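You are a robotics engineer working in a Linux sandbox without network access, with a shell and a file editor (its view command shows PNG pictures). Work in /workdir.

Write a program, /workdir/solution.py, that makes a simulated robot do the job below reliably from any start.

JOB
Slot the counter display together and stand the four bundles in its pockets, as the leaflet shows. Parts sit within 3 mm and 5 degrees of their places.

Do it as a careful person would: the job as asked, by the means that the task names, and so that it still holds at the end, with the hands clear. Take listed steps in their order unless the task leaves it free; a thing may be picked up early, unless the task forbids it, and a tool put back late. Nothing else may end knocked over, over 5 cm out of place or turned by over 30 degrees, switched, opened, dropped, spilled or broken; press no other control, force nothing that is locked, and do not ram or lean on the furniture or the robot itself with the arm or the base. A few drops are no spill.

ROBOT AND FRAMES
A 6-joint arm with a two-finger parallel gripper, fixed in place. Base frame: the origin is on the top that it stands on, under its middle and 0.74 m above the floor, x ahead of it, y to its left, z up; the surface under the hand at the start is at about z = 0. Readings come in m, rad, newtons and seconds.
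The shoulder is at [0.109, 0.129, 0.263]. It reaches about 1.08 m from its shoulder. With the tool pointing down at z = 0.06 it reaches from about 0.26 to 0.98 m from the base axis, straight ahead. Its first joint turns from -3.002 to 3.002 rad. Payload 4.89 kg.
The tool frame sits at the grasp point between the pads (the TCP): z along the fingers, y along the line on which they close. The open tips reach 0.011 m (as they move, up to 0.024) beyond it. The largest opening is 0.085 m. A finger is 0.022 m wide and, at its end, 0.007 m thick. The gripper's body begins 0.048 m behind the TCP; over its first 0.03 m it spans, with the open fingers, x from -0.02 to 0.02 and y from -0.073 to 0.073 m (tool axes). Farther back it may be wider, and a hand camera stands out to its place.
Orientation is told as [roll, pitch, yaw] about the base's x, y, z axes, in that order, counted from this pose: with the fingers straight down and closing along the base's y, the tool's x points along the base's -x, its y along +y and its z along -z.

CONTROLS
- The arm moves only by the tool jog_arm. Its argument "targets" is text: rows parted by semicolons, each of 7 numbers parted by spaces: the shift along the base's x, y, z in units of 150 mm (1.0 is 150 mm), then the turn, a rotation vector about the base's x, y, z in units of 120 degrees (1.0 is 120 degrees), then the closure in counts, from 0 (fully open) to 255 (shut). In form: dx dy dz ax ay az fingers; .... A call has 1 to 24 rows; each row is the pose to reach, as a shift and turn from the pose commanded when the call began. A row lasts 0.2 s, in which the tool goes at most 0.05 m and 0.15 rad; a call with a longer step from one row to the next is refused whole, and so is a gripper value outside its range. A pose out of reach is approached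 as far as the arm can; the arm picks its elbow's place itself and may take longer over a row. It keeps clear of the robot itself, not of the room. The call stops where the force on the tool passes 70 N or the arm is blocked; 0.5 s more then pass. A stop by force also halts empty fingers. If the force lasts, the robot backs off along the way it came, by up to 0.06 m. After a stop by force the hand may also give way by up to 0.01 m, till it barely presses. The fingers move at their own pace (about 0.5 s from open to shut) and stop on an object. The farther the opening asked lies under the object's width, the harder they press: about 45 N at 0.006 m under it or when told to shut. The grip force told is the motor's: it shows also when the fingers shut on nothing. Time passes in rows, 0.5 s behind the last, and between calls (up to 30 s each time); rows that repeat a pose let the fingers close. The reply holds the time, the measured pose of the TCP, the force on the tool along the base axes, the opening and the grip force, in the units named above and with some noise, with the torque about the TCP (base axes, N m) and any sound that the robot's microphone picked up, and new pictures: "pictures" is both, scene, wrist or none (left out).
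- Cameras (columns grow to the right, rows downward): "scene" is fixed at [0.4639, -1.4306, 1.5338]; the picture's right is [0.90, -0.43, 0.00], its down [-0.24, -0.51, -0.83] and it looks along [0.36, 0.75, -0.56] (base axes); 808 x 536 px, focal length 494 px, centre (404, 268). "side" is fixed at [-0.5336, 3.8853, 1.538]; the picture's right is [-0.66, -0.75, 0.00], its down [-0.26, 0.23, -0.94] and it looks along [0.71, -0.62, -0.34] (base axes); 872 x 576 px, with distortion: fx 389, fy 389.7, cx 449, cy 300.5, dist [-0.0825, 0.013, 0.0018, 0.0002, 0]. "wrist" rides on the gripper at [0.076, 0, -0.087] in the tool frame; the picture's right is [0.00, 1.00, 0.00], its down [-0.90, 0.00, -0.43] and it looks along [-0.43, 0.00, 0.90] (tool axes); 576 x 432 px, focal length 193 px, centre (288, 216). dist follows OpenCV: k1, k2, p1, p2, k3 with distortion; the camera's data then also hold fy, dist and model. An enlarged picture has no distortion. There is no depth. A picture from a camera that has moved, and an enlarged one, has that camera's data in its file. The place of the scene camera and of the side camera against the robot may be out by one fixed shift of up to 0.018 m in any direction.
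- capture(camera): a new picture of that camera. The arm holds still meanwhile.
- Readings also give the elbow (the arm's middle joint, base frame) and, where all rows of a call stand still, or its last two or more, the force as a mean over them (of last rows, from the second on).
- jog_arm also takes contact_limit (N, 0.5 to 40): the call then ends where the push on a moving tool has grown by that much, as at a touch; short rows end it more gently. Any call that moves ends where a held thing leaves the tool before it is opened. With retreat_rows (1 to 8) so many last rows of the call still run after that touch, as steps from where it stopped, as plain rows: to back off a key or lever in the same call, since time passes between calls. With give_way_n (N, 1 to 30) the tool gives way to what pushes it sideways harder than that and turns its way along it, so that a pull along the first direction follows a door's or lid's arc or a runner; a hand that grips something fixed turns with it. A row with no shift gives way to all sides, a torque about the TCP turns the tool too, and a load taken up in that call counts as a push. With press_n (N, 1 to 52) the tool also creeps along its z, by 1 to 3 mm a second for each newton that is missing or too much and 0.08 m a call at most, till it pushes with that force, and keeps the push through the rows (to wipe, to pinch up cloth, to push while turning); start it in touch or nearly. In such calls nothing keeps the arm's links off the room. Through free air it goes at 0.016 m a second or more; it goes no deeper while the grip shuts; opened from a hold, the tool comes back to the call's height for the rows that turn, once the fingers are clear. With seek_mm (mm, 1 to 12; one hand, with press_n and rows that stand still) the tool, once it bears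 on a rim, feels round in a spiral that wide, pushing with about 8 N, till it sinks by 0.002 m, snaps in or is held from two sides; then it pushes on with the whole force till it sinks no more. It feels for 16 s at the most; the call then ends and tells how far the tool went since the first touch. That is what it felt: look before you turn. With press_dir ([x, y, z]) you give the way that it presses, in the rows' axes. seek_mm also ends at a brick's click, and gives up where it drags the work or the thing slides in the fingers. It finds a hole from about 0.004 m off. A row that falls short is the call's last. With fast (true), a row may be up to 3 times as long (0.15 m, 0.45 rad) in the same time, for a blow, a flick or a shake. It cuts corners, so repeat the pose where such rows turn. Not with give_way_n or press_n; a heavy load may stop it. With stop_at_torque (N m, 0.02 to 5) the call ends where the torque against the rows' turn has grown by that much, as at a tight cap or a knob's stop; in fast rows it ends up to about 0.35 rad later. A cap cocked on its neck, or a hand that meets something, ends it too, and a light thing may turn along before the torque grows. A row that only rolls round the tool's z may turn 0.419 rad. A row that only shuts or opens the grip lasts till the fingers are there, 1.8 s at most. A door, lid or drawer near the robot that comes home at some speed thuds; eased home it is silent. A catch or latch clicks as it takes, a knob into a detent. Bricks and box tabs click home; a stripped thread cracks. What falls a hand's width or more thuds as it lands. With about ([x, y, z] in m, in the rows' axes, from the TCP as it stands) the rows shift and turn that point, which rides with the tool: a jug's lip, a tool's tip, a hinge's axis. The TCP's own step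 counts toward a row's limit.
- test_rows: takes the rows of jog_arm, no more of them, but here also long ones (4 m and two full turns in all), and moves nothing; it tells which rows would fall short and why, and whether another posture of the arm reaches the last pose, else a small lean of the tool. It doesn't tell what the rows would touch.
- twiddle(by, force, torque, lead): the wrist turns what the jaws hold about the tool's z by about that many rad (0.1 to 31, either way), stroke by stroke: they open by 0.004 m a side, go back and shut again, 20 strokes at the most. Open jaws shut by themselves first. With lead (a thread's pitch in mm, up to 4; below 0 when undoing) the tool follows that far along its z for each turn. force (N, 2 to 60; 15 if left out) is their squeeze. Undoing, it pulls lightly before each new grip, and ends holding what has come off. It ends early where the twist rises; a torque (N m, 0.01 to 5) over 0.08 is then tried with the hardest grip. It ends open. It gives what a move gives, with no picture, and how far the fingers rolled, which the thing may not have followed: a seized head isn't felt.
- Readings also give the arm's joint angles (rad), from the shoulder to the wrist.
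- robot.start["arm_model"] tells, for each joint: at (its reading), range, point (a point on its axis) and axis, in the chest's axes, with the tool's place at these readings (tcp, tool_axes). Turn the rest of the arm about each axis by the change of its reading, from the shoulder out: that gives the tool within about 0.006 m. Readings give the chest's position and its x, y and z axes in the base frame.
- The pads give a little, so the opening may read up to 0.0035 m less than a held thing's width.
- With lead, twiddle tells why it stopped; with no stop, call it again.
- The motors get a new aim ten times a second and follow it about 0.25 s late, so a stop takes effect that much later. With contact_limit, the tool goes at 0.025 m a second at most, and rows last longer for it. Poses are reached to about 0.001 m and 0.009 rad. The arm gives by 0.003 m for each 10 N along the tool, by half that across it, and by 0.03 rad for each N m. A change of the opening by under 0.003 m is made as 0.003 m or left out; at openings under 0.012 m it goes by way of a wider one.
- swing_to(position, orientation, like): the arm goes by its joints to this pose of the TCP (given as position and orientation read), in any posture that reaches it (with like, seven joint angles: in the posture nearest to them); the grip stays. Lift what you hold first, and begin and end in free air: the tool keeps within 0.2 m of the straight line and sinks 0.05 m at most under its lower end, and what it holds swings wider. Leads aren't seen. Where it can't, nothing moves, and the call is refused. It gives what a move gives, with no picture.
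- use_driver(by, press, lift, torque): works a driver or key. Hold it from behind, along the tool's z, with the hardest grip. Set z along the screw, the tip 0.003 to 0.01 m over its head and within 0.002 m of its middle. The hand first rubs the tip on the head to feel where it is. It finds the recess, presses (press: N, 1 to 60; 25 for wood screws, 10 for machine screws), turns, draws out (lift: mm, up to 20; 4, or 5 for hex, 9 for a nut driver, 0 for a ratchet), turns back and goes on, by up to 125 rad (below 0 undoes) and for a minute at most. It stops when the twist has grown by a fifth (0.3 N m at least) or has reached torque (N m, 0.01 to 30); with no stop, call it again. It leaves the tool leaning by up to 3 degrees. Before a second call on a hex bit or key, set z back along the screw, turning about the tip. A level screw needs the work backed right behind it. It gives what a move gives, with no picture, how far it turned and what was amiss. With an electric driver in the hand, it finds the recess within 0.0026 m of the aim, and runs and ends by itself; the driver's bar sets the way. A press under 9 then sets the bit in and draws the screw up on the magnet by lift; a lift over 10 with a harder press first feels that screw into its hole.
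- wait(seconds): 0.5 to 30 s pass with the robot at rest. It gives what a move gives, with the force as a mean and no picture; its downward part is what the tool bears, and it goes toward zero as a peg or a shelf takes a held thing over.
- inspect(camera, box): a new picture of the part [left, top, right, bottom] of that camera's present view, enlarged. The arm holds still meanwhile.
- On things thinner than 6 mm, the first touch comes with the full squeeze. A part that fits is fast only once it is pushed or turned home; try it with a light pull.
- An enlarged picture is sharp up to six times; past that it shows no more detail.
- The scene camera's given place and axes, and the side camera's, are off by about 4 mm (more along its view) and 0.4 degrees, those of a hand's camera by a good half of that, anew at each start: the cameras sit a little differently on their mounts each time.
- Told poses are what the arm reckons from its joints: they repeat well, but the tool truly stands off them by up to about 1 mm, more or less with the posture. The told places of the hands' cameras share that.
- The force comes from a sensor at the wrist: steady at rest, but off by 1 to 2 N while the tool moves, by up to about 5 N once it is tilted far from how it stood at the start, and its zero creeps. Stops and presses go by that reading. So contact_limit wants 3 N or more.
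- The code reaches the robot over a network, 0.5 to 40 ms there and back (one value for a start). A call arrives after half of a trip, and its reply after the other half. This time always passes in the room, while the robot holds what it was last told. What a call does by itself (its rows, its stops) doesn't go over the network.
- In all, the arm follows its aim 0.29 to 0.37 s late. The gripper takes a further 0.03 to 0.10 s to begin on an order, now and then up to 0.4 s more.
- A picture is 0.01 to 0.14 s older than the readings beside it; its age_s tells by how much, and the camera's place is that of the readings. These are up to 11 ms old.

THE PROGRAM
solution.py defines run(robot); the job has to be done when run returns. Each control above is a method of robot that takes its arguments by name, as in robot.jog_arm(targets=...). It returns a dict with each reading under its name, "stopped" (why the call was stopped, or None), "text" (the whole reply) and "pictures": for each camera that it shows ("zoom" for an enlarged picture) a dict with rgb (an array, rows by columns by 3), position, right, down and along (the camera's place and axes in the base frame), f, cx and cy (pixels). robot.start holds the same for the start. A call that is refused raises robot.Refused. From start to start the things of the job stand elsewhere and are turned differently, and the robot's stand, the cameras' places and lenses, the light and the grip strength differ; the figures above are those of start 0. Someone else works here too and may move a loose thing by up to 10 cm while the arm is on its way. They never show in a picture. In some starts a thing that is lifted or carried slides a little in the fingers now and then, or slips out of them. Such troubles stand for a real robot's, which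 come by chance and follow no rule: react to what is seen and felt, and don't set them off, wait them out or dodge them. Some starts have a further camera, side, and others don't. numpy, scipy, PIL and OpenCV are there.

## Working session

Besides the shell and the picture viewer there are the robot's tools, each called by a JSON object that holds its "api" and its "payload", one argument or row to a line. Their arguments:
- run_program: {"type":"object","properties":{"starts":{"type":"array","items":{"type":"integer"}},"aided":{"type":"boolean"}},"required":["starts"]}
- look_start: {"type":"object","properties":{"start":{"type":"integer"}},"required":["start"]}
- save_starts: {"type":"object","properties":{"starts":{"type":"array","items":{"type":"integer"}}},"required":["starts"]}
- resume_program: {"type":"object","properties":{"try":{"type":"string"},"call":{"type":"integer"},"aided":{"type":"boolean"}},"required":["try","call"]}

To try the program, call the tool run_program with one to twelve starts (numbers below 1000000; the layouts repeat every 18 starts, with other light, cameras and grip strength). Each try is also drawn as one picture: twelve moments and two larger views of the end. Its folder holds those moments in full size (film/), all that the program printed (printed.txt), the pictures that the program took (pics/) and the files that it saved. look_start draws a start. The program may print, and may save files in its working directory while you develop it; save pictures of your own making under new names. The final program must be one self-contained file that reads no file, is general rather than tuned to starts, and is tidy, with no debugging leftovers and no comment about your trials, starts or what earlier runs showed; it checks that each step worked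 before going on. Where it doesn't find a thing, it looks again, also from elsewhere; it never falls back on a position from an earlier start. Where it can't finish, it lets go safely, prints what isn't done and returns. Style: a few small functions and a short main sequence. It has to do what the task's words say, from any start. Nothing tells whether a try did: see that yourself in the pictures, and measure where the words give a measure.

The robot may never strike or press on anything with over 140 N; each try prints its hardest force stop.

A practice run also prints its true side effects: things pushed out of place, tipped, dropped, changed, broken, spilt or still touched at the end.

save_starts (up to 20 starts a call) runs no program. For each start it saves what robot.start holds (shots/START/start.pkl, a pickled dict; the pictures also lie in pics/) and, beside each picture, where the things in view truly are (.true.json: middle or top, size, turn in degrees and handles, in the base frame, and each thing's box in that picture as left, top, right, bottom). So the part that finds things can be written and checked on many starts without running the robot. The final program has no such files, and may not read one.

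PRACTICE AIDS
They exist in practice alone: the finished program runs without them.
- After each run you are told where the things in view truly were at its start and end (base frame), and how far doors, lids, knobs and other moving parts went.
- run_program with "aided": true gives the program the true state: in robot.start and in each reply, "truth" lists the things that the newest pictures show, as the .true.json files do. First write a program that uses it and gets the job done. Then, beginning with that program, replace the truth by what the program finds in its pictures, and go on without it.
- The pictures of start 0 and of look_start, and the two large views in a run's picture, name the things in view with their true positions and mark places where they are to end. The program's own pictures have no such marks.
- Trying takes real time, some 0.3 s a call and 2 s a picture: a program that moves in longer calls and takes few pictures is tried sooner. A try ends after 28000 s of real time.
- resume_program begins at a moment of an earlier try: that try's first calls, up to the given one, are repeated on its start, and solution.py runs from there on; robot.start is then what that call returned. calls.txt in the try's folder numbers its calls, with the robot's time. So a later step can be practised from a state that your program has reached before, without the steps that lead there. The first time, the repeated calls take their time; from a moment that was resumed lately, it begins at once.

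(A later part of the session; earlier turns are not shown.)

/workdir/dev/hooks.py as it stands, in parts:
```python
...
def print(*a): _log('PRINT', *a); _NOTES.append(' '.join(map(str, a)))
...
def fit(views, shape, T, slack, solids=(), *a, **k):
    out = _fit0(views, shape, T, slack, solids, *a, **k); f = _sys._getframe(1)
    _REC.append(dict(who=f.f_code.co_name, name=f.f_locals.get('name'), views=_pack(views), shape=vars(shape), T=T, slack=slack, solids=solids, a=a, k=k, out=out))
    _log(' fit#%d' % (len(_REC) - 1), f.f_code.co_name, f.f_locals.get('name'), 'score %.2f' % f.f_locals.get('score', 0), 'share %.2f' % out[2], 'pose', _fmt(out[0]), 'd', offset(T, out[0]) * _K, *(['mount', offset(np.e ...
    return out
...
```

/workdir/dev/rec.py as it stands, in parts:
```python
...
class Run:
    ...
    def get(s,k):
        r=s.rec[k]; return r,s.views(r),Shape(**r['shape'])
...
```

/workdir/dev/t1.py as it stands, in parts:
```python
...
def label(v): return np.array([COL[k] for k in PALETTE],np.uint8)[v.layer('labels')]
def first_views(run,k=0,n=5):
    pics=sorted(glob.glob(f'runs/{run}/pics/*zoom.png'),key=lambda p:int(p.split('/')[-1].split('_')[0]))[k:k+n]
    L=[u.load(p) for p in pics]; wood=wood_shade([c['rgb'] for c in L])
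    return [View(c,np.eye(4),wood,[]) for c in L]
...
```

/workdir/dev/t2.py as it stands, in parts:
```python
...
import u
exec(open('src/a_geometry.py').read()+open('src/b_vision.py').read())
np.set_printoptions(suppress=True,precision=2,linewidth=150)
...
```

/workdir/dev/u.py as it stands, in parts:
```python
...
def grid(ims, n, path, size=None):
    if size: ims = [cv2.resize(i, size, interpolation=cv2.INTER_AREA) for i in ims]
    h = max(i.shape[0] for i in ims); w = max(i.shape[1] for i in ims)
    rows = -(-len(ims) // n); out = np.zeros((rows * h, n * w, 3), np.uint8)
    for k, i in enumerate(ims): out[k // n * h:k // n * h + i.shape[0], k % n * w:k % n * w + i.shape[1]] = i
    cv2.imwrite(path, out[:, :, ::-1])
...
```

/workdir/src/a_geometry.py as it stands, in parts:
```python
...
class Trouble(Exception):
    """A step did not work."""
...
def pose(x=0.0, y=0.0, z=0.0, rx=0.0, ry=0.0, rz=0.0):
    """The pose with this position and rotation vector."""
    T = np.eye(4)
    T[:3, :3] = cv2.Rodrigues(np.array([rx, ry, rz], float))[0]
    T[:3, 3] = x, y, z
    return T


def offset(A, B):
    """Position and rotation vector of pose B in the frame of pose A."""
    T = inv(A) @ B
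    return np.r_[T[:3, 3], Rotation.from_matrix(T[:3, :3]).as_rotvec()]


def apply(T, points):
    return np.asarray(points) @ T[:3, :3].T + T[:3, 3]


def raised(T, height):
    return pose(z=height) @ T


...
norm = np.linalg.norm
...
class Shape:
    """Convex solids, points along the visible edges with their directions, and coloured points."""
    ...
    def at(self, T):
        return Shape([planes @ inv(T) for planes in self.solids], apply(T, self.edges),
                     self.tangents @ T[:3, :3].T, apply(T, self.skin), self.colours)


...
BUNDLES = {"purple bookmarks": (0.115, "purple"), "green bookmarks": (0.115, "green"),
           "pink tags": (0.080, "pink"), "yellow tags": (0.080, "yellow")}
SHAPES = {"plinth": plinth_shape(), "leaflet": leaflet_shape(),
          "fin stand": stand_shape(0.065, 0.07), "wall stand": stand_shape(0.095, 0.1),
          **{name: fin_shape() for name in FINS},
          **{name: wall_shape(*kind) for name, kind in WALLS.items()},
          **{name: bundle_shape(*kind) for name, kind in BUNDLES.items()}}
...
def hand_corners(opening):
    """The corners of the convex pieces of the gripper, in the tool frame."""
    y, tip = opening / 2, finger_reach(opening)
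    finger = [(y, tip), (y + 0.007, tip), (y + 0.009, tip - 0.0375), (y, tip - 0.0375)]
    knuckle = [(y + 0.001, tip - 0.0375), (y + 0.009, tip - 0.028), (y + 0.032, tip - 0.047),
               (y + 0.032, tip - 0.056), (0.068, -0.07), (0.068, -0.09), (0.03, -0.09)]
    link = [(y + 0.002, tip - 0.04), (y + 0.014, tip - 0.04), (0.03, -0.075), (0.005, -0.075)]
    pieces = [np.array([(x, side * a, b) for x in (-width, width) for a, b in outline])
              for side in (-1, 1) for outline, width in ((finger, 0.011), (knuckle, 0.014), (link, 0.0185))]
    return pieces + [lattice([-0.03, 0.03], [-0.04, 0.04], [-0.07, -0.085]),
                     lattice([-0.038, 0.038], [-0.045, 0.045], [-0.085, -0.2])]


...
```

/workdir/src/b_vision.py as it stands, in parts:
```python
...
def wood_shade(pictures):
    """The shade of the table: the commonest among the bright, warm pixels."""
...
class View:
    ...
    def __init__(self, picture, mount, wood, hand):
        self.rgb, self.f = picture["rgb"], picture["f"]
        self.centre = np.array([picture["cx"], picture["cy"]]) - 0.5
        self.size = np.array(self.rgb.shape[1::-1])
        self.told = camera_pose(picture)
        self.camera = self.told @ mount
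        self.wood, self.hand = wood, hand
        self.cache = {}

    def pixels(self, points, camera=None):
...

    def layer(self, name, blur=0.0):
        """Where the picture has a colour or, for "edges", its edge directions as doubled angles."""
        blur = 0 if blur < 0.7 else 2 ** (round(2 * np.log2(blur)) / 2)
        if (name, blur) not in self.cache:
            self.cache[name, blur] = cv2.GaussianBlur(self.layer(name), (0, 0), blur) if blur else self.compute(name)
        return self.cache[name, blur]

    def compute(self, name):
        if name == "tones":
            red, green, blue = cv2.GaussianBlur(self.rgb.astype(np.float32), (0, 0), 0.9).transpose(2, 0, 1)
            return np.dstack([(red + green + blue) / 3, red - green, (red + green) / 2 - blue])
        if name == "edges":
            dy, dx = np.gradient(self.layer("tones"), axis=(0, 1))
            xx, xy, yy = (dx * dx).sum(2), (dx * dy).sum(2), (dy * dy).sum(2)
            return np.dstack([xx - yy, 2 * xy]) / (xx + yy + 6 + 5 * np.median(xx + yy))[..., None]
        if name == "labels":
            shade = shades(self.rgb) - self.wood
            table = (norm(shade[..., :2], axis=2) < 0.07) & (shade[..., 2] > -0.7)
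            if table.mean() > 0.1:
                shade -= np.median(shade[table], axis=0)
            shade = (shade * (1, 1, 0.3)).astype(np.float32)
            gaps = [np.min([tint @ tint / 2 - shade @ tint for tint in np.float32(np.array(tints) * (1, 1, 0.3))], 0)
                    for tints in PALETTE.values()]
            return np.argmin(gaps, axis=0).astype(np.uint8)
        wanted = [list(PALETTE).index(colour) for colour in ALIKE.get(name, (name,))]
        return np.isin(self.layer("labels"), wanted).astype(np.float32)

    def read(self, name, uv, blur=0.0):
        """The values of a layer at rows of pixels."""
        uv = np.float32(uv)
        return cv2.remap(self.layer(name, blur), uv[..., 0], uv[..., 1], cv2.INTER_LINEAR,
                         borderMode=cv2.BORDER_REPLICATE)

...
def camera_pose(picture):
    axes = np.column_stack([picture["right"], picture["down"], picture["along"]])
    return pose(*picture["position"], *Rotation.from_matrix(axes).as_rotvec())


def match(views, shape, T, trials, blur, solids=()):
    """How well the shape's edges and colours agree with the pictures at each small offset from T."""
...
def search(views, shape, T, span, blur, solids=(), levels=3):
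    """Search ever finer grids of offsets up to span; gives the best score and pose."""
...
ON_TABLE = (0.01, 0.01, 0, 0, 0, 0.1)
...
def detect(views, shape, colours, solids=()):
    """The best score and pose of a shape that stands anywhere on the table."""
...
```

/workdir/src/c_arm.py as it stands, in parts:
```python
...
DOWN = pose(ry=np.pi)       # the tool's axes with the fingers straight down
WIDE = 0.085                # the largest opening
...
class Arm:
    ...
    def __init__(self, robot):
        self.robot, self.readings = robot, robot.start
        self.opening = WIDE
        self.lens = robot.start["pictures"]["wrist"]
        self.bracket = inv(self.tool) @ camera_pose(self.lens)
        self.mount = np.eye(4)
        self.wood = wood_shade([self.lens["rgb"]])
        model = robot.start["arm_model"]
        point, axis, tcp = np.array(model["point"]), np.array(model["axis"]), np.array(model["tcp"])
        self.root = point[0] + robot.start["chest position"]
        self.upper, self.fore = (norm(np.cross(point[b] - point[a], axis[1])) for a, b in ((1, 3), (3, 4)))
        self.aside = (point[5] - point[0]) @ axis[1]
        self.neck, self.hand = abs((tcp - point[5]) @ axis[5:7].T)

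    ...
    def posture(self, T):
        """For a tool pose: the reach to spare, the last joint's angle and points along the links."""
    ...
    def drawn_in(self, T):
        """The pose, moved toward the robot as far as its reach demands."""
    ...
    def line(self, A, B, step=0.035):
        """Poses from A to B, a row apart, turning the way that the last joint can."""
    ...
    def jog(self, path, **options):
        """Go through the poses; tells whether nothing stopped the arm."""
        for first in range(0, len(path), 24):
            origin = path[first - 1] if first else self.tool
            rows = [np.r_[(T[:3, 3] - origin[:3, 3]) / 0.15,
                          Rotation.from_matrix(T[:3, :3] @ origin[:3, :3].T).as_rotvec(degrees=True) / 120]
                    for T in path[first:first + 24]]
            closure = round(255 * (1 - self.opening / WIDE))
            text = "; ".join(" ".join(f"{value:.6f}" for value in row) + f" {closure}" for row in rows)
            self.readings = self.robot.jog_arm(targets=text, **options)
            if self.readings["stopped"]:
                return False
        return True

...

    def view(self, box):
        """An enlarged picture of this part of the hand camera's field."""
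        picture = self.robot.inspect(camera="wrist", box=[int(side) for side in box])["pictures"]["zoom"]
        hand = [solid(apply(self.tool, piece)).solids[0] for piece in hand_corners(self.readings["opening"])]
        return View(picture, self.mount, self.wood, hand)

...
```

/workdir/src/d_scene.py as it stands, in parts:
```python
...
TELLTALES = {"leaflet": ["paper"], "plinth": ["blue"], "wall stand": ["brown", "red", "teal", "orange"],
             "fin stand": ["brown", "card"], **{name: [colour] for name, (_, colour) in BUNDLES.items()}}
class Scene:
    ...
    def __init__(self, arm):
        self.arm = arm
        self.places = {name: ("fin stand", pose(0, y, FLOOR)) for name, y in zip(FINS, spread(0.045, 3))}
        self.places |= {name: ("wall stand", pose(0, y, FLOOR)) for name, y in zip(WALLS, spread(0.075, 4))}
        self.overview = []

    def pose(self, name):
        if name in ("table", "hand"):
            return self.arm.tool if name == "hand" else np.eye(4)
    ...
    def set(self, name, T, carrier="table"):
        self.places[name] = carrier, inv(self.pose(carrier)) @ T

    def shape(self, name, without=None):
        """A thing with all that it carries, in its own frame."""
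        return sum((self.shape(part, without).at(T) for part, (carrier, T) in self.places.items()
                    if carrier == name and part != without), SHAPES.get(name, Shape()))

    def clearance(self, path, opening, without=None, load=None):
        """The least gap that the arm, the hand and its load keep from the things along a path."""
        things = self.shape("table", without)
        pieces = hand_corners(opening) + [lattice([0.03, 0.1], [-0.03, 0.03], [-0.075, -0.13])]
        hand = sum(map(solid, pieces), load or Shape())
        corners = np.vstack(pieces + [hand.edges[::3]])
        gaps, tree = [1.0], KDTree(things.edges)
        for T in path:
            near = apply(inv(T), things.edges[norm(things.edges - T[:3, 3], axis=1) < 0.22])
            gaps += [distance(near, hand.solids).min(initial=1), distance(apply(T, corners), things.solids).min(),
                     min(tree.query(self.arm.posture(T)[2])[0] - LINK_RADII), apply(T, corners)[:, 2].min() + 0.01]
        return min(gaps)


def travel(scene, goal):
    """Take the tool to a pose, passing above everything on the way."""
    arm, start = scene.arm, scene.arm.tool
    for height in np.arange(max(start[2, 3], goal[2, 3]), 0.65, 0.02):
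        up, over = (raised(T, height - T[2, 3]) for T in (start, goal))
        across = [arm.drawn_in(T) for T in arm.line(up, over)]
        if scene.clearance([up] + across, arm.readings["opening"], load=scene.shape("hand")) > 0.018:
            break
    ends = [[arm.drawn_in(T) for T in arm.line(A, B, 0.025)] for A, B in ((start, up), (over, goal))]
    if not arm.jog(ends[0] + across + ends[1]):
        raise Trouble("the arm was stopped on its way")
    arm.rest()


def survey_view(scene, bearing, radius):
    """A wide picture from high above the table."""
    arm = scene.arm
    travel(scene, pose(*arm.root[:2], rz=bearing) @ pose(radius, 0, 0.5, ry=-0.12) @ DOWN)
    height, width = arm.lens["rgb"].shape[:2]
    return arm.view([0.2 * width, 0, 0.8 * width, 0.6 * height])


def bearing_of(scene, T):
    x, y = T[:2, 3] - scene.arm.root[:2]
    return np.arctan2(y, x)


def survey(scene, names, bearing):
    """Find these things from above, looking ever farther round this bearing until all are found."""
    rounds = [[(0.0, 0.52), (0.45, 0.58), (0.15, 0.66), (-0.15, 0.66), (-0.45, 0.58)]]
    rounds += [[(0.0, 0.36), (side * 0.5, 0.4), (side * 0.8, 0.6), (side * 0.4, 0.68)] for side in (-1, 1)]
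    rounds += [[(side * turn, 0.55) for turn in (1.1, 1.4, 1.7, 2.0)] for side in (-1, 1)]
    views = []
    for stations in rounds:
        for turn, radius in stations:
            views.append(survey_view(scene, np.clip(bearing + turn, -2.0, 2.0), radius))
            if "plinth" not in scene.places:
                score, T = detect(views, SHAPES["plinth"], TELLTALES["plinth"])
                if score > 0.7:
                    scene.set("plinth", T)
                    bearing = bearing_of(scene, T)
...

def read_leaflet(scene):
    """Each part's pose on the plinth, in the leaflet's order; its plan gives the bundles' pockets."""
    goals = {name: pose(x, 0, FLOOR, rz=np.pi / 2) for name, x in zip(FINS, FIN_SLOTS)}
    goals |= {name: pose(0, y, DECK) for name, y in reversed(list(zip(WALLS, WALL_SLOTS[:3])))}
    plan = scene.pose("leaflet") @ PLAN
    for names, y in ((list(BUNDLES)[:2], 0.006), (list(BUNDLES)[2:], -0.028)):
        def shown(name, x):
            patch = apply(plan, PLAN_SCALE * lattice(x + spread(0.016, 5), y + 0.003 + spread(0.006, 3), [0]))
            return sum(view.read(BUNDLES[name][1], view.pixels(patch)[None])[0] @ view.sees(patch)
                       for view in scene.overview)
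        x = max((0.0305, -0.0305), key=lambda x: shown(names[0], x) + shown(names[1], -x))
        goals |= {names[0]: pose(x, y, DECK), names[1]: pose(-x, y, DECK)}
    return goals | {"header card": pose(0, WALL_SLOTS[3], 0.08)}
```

```bash
cd /workdir && python3 - <<'E'
s=open('src/b_vision.py').read()
a=s.index("    def layer(self"); b=s.index("    def compute(self")
s=s[:a]+'''    def layer(self, name, blur=0.0):
        """Where the picture has a colour or, for "edges", its edge directions as doubled angles.

        A blurred layer is kept at a smaller size.
        """
        blur = 0 if blur < 0.7 else 2 ** (round(2 * np.log2(blur)) / 2)
        if blur and (name, blur) not in self.cache:
            shrink = max(blur / 2, 1)
            small = cv2.resize(self.layer(name), (self.size / shrink).astype(int), interpolation=cv2.INTER_AREA)
            self.cache[name, blur] = cv2.GaussianBlur(small, (0, 0), blur / shrink)
        elif (name, blur) not in self.cache:
            self.cache[name, blur] = self.compute(name)
        return self.cache[name, blur]

'''+s[b:]
s=s.replace('''        uv = np.float32(uv)
        return cv2.remap(self.layer(name, blur), uv[..., 0], uv[..., 1], cv2.INTER_LINEAR,
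                         borderMode=cv2.BORDER_REPLICATE)''','''        layer = self.layer(name, blur)
        uv = np.float32((uv + 0.5) * (layer.shape[1::-1] / self.size) - 0.5)
        return cv2.remap(layer, uv, None, cv2.INTER_LINEAR, borderMode=cv2.BORDER_REPLICATE)''')
open('src/b_vision.py','w').write(s)
E
export OMP_NUM_THREADS=1 OPENBLAS_NUM_THREADS=1; (python3 dev/t1.py 013_start{24,18,19,22,23,25} 007_start{17,5} > /tmp/o1 & python3 dev/t1.py 013_start{26,27,28,29} 007_start{0,1} 012_start{2,3} > /tmp/o2; wait); cat /tmp/o1 /tmp/o2; python3 - <<'E'
import sys; sys.argv=['x']
exec(open('dev/t1.py').read())
V=first_views('013_start24'); u.grid([v.rgb for v in V]+[label(v) for v in V],5,'v/a.png',(320,240))
E
```

```text
start24 lea 0.47/0.41(20,160!!) pli 0.91/0.91(4,0) wal 0.73/0.96(4,-0) fin 0.74/0.89(4,-0) pur 0.77/0.94(4,1) gre 0.78/0.94(4,0) pin 0.77/0.95(4,-0) yel 0.73/0.94(4,0) 9s 380
start18 lea 0.00/0.00(?) pli 0.89/0.71(4,-0) wal 0.62/0.99(2,0) fin 0.71/0.86(2,-0) pur 0.73/0.86(3,-1) gre 0.77/0.90(2,-1) pin 0.77/0.85(4,-0) yel 0.71/0.85(3,1) 9s 383
start19 lea 0.76/0.80(4,0) pli 0.84/0.73(7,-0) wal 0.71/0.88(4,0) fin 0.65/0.85(4,-1) pur 0.72/0.69(9,0) gre 0.75/0.85(4,1) pin 0.69/0.76(5,-1) yel 0.65/0.75(4,-0) 10s 392
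start22 lea 0.80/0.92(2,0) pli 0.91/0.98(3,0) wal 0.72/0.97(3,0) fin 0.73/0.90(3,0) pur 0.78/0.91(4,-2) gre 0.79/0.93(3,-2) pin 0.77/0.94(3,-0) yel 0.70/0.91(3,0) 11s 410
start23 lea 0.73/0.72(6,0) pli 0.85/0.79(8,-0) wal 0.70/0.88(8,-0) fin 0.72/0.85(7,-1) pur 0.74/1.00(9,-0) gre 0.67/0.76(7,1) pin 0.68/0.78(7,-1) yel 0.71/0.89(7,-0) 9s 417
start25 lea 0.76/0.86(3,-0) pli 0.90/0.98(2,-0) wal 0.73/0.97(3,-0) fin 0.72/0.91(2,0) pur 0.74/0.95(3,0) gre 0.74/0.93(2,0) pin 0.72/0.95(3,-0) yel 0.67/0.89(4,-1) 10s 417
start17 lea 0.48/0.25(230,169!!) pli 0.86/0.78(1,0) wal 0.72/0.85(2,0) fin 0.66/0.76(1,0) pur 0.80/0.80(0,1) gre 0.71/0.76(3,1) pin 0.61/0.73(2,-1) yel 0.60/0.74(127,-55!!) 10s 417
start5 lea 0.72/0.85(1,0) pli 0.89/0.94(1,-0) wal 0.69/0.92(2,-0) fin 0.62/0.83(2,-0) pur 0.71/0.95(1,1) gre 0.54/0.85(2,-0) pin 0.63/0.84(2,-1) yel 0.71/0.93(1,0) 10s 417
start26 lea 0.80/0.86(3,-0) pli 0.88/0.92(3,0) wal 0.75/0.96(1,0) fin 0.74/0.88(3,0) pur 0.61/0.84(2,-1) gre 0.80/0.95(3,-1) pin 0.73/0.90(3,-0) yel 0.71/0.89(4,-0) 9s 388
start27 lea 0.79/0.86(6,-0) pli 0.90/0.96(5,-0) wal 0.76/0.94(5,1) fin 0.75/0.88(5,0) pur 0.77/0.90(6,-1) gre 0.79/0.94(6,1) pin 0.73/0.92(6,-1) yel 0.71/0.88(6,0) 10s 393
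start28 lea 0.81/0.89(1,-0) pli 0.91/0.97(1,0) wal 0.72/0.96(0,0) fin 0.73/0.91(2,-1) pur 0.68/0.93(1,0) gre 0.75/0.91(1,-1) pin 0.70/0.92(1,1) yel 0.75/0.94(1,-0) 9s 403
start29 lea 0.79/0.87(?) pli 0.89/0.92(4,-0) wal 0.77/0.92(4,-0) fin 0.63/0.81(4,-0) pur 0.73/0.85(5,1) gre 0.67/0.71(5,0) pin 0.70/0.85(4,-0) yel 0.69/0.88(3,0) 10s 405
start0 lea 0.82/0.97(?) pli 0.89/0.89(3,0) wal 0.67/0.92(2,0) fin 0.70/0.87(3,0) pur 0.74/0.87(4,0) gre 0.77/0.91(5,0) pin 0.73/0.87(5,0) yel 0.69/0.91(4,-1) 9s 405
start1 lea 0.79/0.81(4,1) pli 0.90/0.90(5,-0) wal 0.77/0.92(3,0) fin 0.73/0.87(4,-0) pur 0.75/0.93(5,-1) gre 0.76/0.90(6,4) pin 0.73/0.90(6,1) yel 0.69/0.91(5,-0) 9s 405
start2 lea 0.81/0.91(1,0) pli 0.91/0.97(0,0) wal 0.74/0.97(1,1) fin 0.74/0.93(0,-0) pur 0.75/0.95(0,-0) gre 0.73/0.89(0,-1) pin 0.76/0.93(0,0) yel 0.74/0.94(1,0) 10s 410
start3 lea 0.77/0.81(3,1) pli 0.89/0.92(2,-0) wal 0.75/0.95(1,-0) fin 0.70/0.89(3,-0) pur 0.72/0.86(2,-0) gre 0.78/0.91(3,0) pin 0.75/0.95(3,1) yel 0.70/0.89(1,1) 9s 434
```

View /workdir/v/a.png

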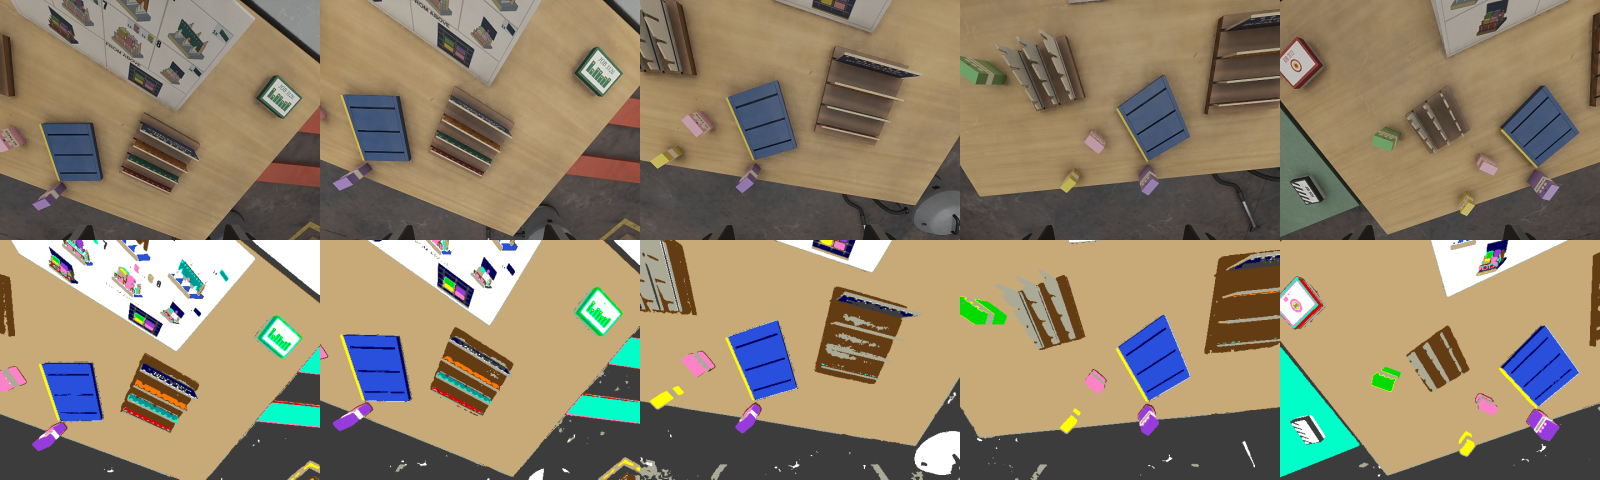

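```bash
cd /workdir && cat > dev/t5.py <<'E'
import sys; A=sys.argv[1:]; sys.argv=['x']
exec(open('dev/rec.py').read())
rng=np.random.default_rng(0); import collections
good=collections.defaultdict(list); bad=collections.defaultdict(list)
for run in A:
    R=Run(run)
    for k,r in enumerate(R.rec):
        if r['who']!='confirm' or (r['name']=='plinth' and k%3): continue
        r,V,sh=R.get(k); T0=r['out'][0]; n=r['name'].split()[-1] if r['name'] in BUNDLES else r['name']
        def test(T):
            sc,T=search(V,sh,T,(0.012,0.012,0,0,0,0.12),0.002,r['solids']); T,_,share=fit(V,sh,T,ON_TABLE,r['solids'])
            e,c=match(V,sh,T,np.zeros(6),.0003,r['solids'])[:,0]
            return sc,share,e,c,norm(offset(T0,T)[:2])*1000
        good[n].append(test(T0))
        for d in [(.061,0),(-.061,0),(0,.047),(0,-.047),(.02,0),(0,.02),(0,-.02),(-.025,0)]:
            t=test(T0@pose(*d))
            if t[-1]>2: bad[n].append(t)
for n in good:
    g,b=np.array(good[n]),np.array(bad[n]); print(n,len(g),'good min',g.min(0)[:4].round(2),'med',np.median(g,0)[:4].round(2),'| bad max',b.max(0)[:4].round(2),'90%',np.percentile(b,90,0)[:4].round(2))
E
export OMP_NUM_THREADS=1 OPENBLAS_NUM_THREADS=1; (python3 dev/t5.py 012_start2 013_start18 > /tmp/o1 & python3 dev/t5.py 012_start3 013_start25 > /tmp/o2; wait); cat /tmp/o1 /tmp/o2
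```

```text
fin stand 12 good min [0.75 0.95 0.73 0.78] med [0.8  0.96 0.76 0.89] | bad max [0.63 0.79 0.57 1.  ] 90% [0.58 0.62 0.47 0.86]
plinth 21 good min [0.77 0.87 0.77 0.73] med [0.91 0.99 0.86 1.  ] | bad max [0.83 0.89 0.79 1.  ] 90% [0.73 0.79 0.68 1.  ]
wall stand 14 good min [0.65 0.84 0.72 0.49] med [0.78 0.93 0.77 0.81] | bad max [0.78 0.91 0.73 0.87] 90% [0.7  0.79 0.64 0.8 ]
bookmarks 4 good min [0.75 0.89 0.75 0.71] med [0.76 0.98 0.77 0.76] | bad max [0.59 0.78 0.54 1.  ] 90% [0.57 0.73 0.51 1.  ]
tags 4 good min [0.8  1.   0.71 0.95] med [0.85 1.   0.77 1.  ] | bad max [0.43 0.48 0.38 1.  ] 90% [0.41 0.48 0.37 0.98]
fin stand 12 good min [0.69 0.93 0.66 0.75] med [0.75 0.95 0.7  0.86] | bad max [0.61 0.75 0.49 0.89] 90% [0.55 0.63 0.44 0.84]
plinth 28 good min [0.83 0.81 0.75 0.89] med [0.89 0.97 0.84 1.  ] | bad max [0.82 0.9  0.79 1.  ] 90% [0.75 0.8  0.69 1.  ]
wall stand 14 good min [0.61 0.82 0.65 0.37] med [0.76 0.9  0.74 0.82] | bad max [0.76 0.89 0.72 0.84] 90% [0.69 0.8  0.63 0.78]
bookmarks 8 good min [0.71 0.92 0.71 0.71] med [0.79 0.98 0.76 0.85] | bad max [0.65 0.83 0.56 1.  ] 90% [0.59 0.73 0.51 0.97]
tags 10 good min [0.79 0.96 0.67 1.  ] med [0.84 1.   0.76 1.  ] | bad max [0.63 0.87 0.47 1.  ] 90% [0.49 0.64 0.39 1.  ]
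```

```bash
cd /workdir && python3 - <<'E'
# ---- geometry
s=open('src/a_geometry.py').read()
s=s.replace("finger = [(y, tip), (y + 0.007, tip), (y + 0.009, tip - 0.0375), (y, tip - 0.0375)]",
"""pad = [(y, tip), (y + 0.007, tip), (y + 0.007, tip - 0.0375), (y, tip - 0.0375)]
    finger = [(y + 0.007, tip - 0.005), (y + 0.015, tip - 0.01), (y + 0.015, tip - 0.0375), (y + 0.007, tip - 0.0375)]""")
s=s.replace("""              for side in (-1, 1) for outline, width in ((finger, 0.011), (knuckle, 0.014), (link, 0.0185))]""",
"""              for outline, width in ((pad, 0.011), (finger, 0.011), (knuckle, 0.014), (link, 0.0185))
              for side in (-1, 1)]""")
open('src/a_geometry.py','w').write(s)
# ---- vision
s=open('src/b_vision.py').read()
s=s.replace("""        self.told = camera_pose(picture)
        self.camera = self.told @ mount
        self.wood, self.hand = wood, hand
        self.cache = {}
""","""        self.camera = camera_pose(picture) @ mount
        self.wood, self.hand = wood, hand
        self.cache = {}
""")
open('src/b_vision.py','w').write(s)
# ---- arm
s=open('src/c_arm.py').read()
s=s.replace("        self.opening = WIDE\n        self.lens","        self.opening = WIDE\n        self.hold = 0.0     # the width of what the fingers hold\n        self.lens")
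a=s.index("            self.readings = self.robot.jog_arm"); b=s.index("    def view(self")
s=s[:a]+'''            self.note(self.robot.jog_arm(targets=text, **options))
            if self.readings["stopped"] or "out of reach" in self.readings["text"]:
                return False
        return True

    def note(self, readings):
        self.readings = readings
        if self.hold and not self.grips(self.hold):
            self.hold = 0.0
            raise Trouble("the part slipped out of the fingers")

    def grips(self, width):
        return max(width - 0.0045, 0.001) < self.readings["opening"] < width + 0.003

    def move(self, T, step=0.035, **options):
        return self.jog(self.line(self.tool, T, step), **options)

    def rise(self, height, step=0.02, **options):
        return self.jog([self.drawn_in(T) if height > 0.03 else T
                         for T in self.line(self.tool, raised(self.tool, height), step)], **options)

    def fingers(self, opening):
        if opening != self.opening:
            self.opening, self.hold = opening, 0.0
            self.jog([self.tool] * 3)

    def rest(self):
        self.note(self.robot.wait(seconds=0.5))

'''+s[b:]
open('src/c_arm.py','w').write(s)
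# ---- scene
s=open('src/d_scene.py').read()
s=s.replace('''    def clearance(self''','''    def solids(self, without=None):
        """All that stands on the table or hangs in the fingers."""
        return self.shape("table", without).solids + self.shape("hand", without).at(self.arm.tool).solids

    def look(self, name, strips=1):
        return self.arm.look(self.shape(name).at(self.pose(name)).edges, strips)

    def clearance(self''')
a=s.index("def travel("); b=s.index("def read_leaflet")
s=s[:a]+'''def travel(scene, goal):
    """Take the tool to a pose, passing above everything on the way."""
    arm, start = scene.arm, scene.arm.tool
    lowest = 0.19 if norm(goal[:2, 3] - start[:2, 3]) > 0.03 else 0.0
    for height in np.arange(max(start[2, 3], goal[2, 3], lowest), 0.65, 0.02):
        up, over = (raised(T, height - T[2, 3]) for T in (start, goal))
        across = [arm.drawn_in(T) for T in arm.line(up, over)]
        if scene.clearance([up] + across, arm.readings["opening"], load=scene.shape("hand")) > 0.018:
            break
    ends = [[arm.drawn_in(T) for T in arm.line(A, B, 0.025)] for A, B in ((start, up), (over, goal))]
    if not arm.jog(ends[0] + across + ends[1]):
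        raise Trouble("the arm was stopped on its way")
    arm.rest()


def bearing_of(scene, T):
    x, y = T[:2, 3] - scene.arm.root[:2]
    return np.arctan2(y, x)


def survey(scene, bearing, stations):
    """Add wide pictures to the overview, from high stations given by their turn from a bearing and their radius."""
    arm = scene.arm
    height, width = arm.lens["rgb"].shape[:2]
    for turn, radius in stations:
        travel(scene, pose(*arm.root[:2], rz=np.clip(bearing + turn, -2, 2)) @ pose(radius, 0, 0.5, ry=-0.12) @ DOWN)
        view = arm.view([0.2 * width, 0, 0.8 * width, 0.6 * height])
        view.hand += scene.shape("hand").at(arm.tool).solids
        scene.overview.append(view)
    arm.wood = wood_shade([view.rgb for view in scene.overview])


def identify(scene, name):
    """Find a thing that stands on the table in the overview; tells whether it shows there."""
    views, shape, others = scene.overview, scene.shape(name), scene.shape("table", name).solids
    for view in views:
        view.wood, view.cache = scene.arm.wood, {}
    score, T = detect(views, shape, TELLTALES[name], others)
    T, _, share = fit(views, shape, T, ON_TABLE, others, 0.004)
    if score > 0.52 and share > 0.6:
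        scene.set(name, T)
        return True
    return False


def find(scene, names, bearing):
    """Find these things, looking from ever more stations round a bearing until all are found."""
    rounds = [[(0.3, 0.58), (0.0, 0.66), (-0.3, 0.58)], [(-0.6, 0.42), (0.0, 0.36), (0.6, 0.42)],
              [(0.8, 0.62), (0.4, 0.7), (-0.4, 0.7), (-0.8, 0.62)], [(turn, 0.52) for turn in (-1.7, -1.2, 1.2, 1.7)]]
    for stations in rounds:
        survey(scene, bearing, stations)
        names = [name for name in names if not identify(scene, name)]
        if not names:
            return
    raise Trouble("not found: " + ", ".join(names))


def confirm(scene, name, views):
    """Measure a thing on the table from near and tell whether it stands where it was; if not, find it again."""
    shape, others, before = scene.shape(name), scene.solids(name), scene.pose(name)
    score, T = search(views, shape, before, (0.009, 0.009, 0, 0, 0, 0.12), 0.0015, others)
    T, _, share = fit(views, SHAPES[name] + Shape(shape.solids) if name == "plinth" else shape, T, ON_TABLE, others)
    shift = norm(apply(T, shape.edges) - apply(before, shape.edges), axis=1).mean()
    just_found, scene.just_found = scene.just_found == name, None
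    if score > 0.55 and share > 0.75 and shift < 0.003 or just_found and score > 0.45 and share > 0.5 and shift < 0.006:
        scene.set(name, T)
        return True
    scene.overview, scene.just_found = [], name
    find(scene, [name], bearing_of(scene, before))
    return False


def correct_mount(scene, views, correction):
    scene.arm.mount = scene.arm.mount @ correction
    for view in views + scene.overview:
        view.camera = view.camera @ correction


def calibrate(scene):
    """Work out how the camera sits on the hand from views of the plinth from all sides."""
    arm, shape = scene.arm, SHAPES["plinth"]
    for _ in range(3):
        T, others, views = scene.pose("plinth"), scene.solids("plinth"), []
        stations = filter(arm.reaches, [T @ pose(rz=k * np.pi / 2 + 0.2) @ pose(0.01, 0, 0.17) @ DOWN for k in range(4)])
        stations = sorted(stations, key=lambda station: arm.posture(station)[1])
        for station in stations + [raised(stations[-1], 0.15)]:
            travel(scene, station)
            views += scene.look("plinth")
        places = [search([view], shape, T, (0.024, 0.024, 0.009, 0, 0, 0), 0.004, others)[1][:3, 3] for view in views]
        terms = np.vstack([np.c_[np.eye(3, 2), -view.camera[:3, :3]] for view in views])
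        (x, y, *shift), misfit = np.linalg.lstsq(terms, np.ravel(places), rcond=None)[:2]
        if misfit.sum() < 0.01 ** 2:
            T[:2, 3] = x, y
            correct_mount(scene, views, pose(*shift))
            T, correction, share = fit(views, shape, T, ON_TABLE, others, 0.002, (0.003,) * 3 + (0.005,) * 3)
            if share > 0.85:
                correct_mount(scene, views, correction)
                return scene.set("plinth", T)
        scene.overview = []
        find(scene, ["plinth"], bearing_of(scene, T))
    raise Trouble("the hand camera could not be calibrated")


def explore(scene):
    """Find the leaflet and the plinth, calibrate the camera on the plinth, then find the other things."""
    bearing = bearing_of(scene, scene.arm.tool)
    survey(scene, bearing, [(-0.3, 0.4), (0.3, 0.4)])
    find(scene, ["leaflet", "plinth"], bearing)
    calibrate(scene)
    bearing = bearing_of(scene, scene.pose("plinth"))
    survey(scene, bearing, [(-0.5, 0.62)])
    find(scene, list(TELLTALES), bearing)


'''+s[b:]
s=s.replace("        self.overview = []\n\n    def pose","        self.overview = []\n        self.just_found = None\n\n    def pose")
open('src/d_scene.py','w').write(s)
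E
cat > /tmp/a.py <<'E'
import sys; sys.argv=['x']
exec(open('dev/rec.py').read())
for run in ('013_start19','013_start23','013_start25','012_start3'):
    R=Run(run); k=[i for i,r in enumerate(R.rec) if r['who']=='calibrate'][0]; r,views,shape=R.get(k); T=r['T']; others=r['solids']
    places = [search([view], shape, T, (0.024, 0.024, 0.009, 0, 0, 0), 0.004, others)[1][:3, 3] for view in views]
    terms = np.vstack([np.c_[np.eye(3, 2), -view.camera[:3, :3]] for view in views])
    (x, y, *shift), misfit = np.linalg.lstsq(terms, np.ravel(places), rcond=None)[:2]
    T[:2,3]=x,y
    for v in views: v.camera=v.camera@pose(*shift)
    T, c, share = fit(views, shape, T, ON_TABLE, others, 0.002, (0.003,) * 3 + (0.005,) * 3)
    print(run,np.array(shift)*1000,misfit**.5*1000,offset(np.eye(4),c)*K,share,(T@pose(y=-.003))[:2,3])
E
python3 /tmp/a.py
```

```text
013_start19 [-0.208 -2.114 -5.554] [2.05] [-1.303  0.152 -0.064  0.024  0.257  0.067] 1.0 [ 0.446 -0.575]
013_start23 [ 3.026 -4.034 -3.204] [1.506] [-0.501  1.126 -0.     0.196  0.04   0.117] 1.0 [ 0.49  -0.544]
013_start25 [-0.255 -1.813  1.159] [2.705] [ 0.691  0.903 -0.468  0.111 -0.162 -0.084] 0.9995085995085995 [ 0.457 -0.568]
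012_start3 [-1.803  1.271 -1.999] [1.773] [-0.812 -1.133 -0.146 -0.265  0.141  0.085] 0.9995085995085995 [ 0.395 -0.573]
```

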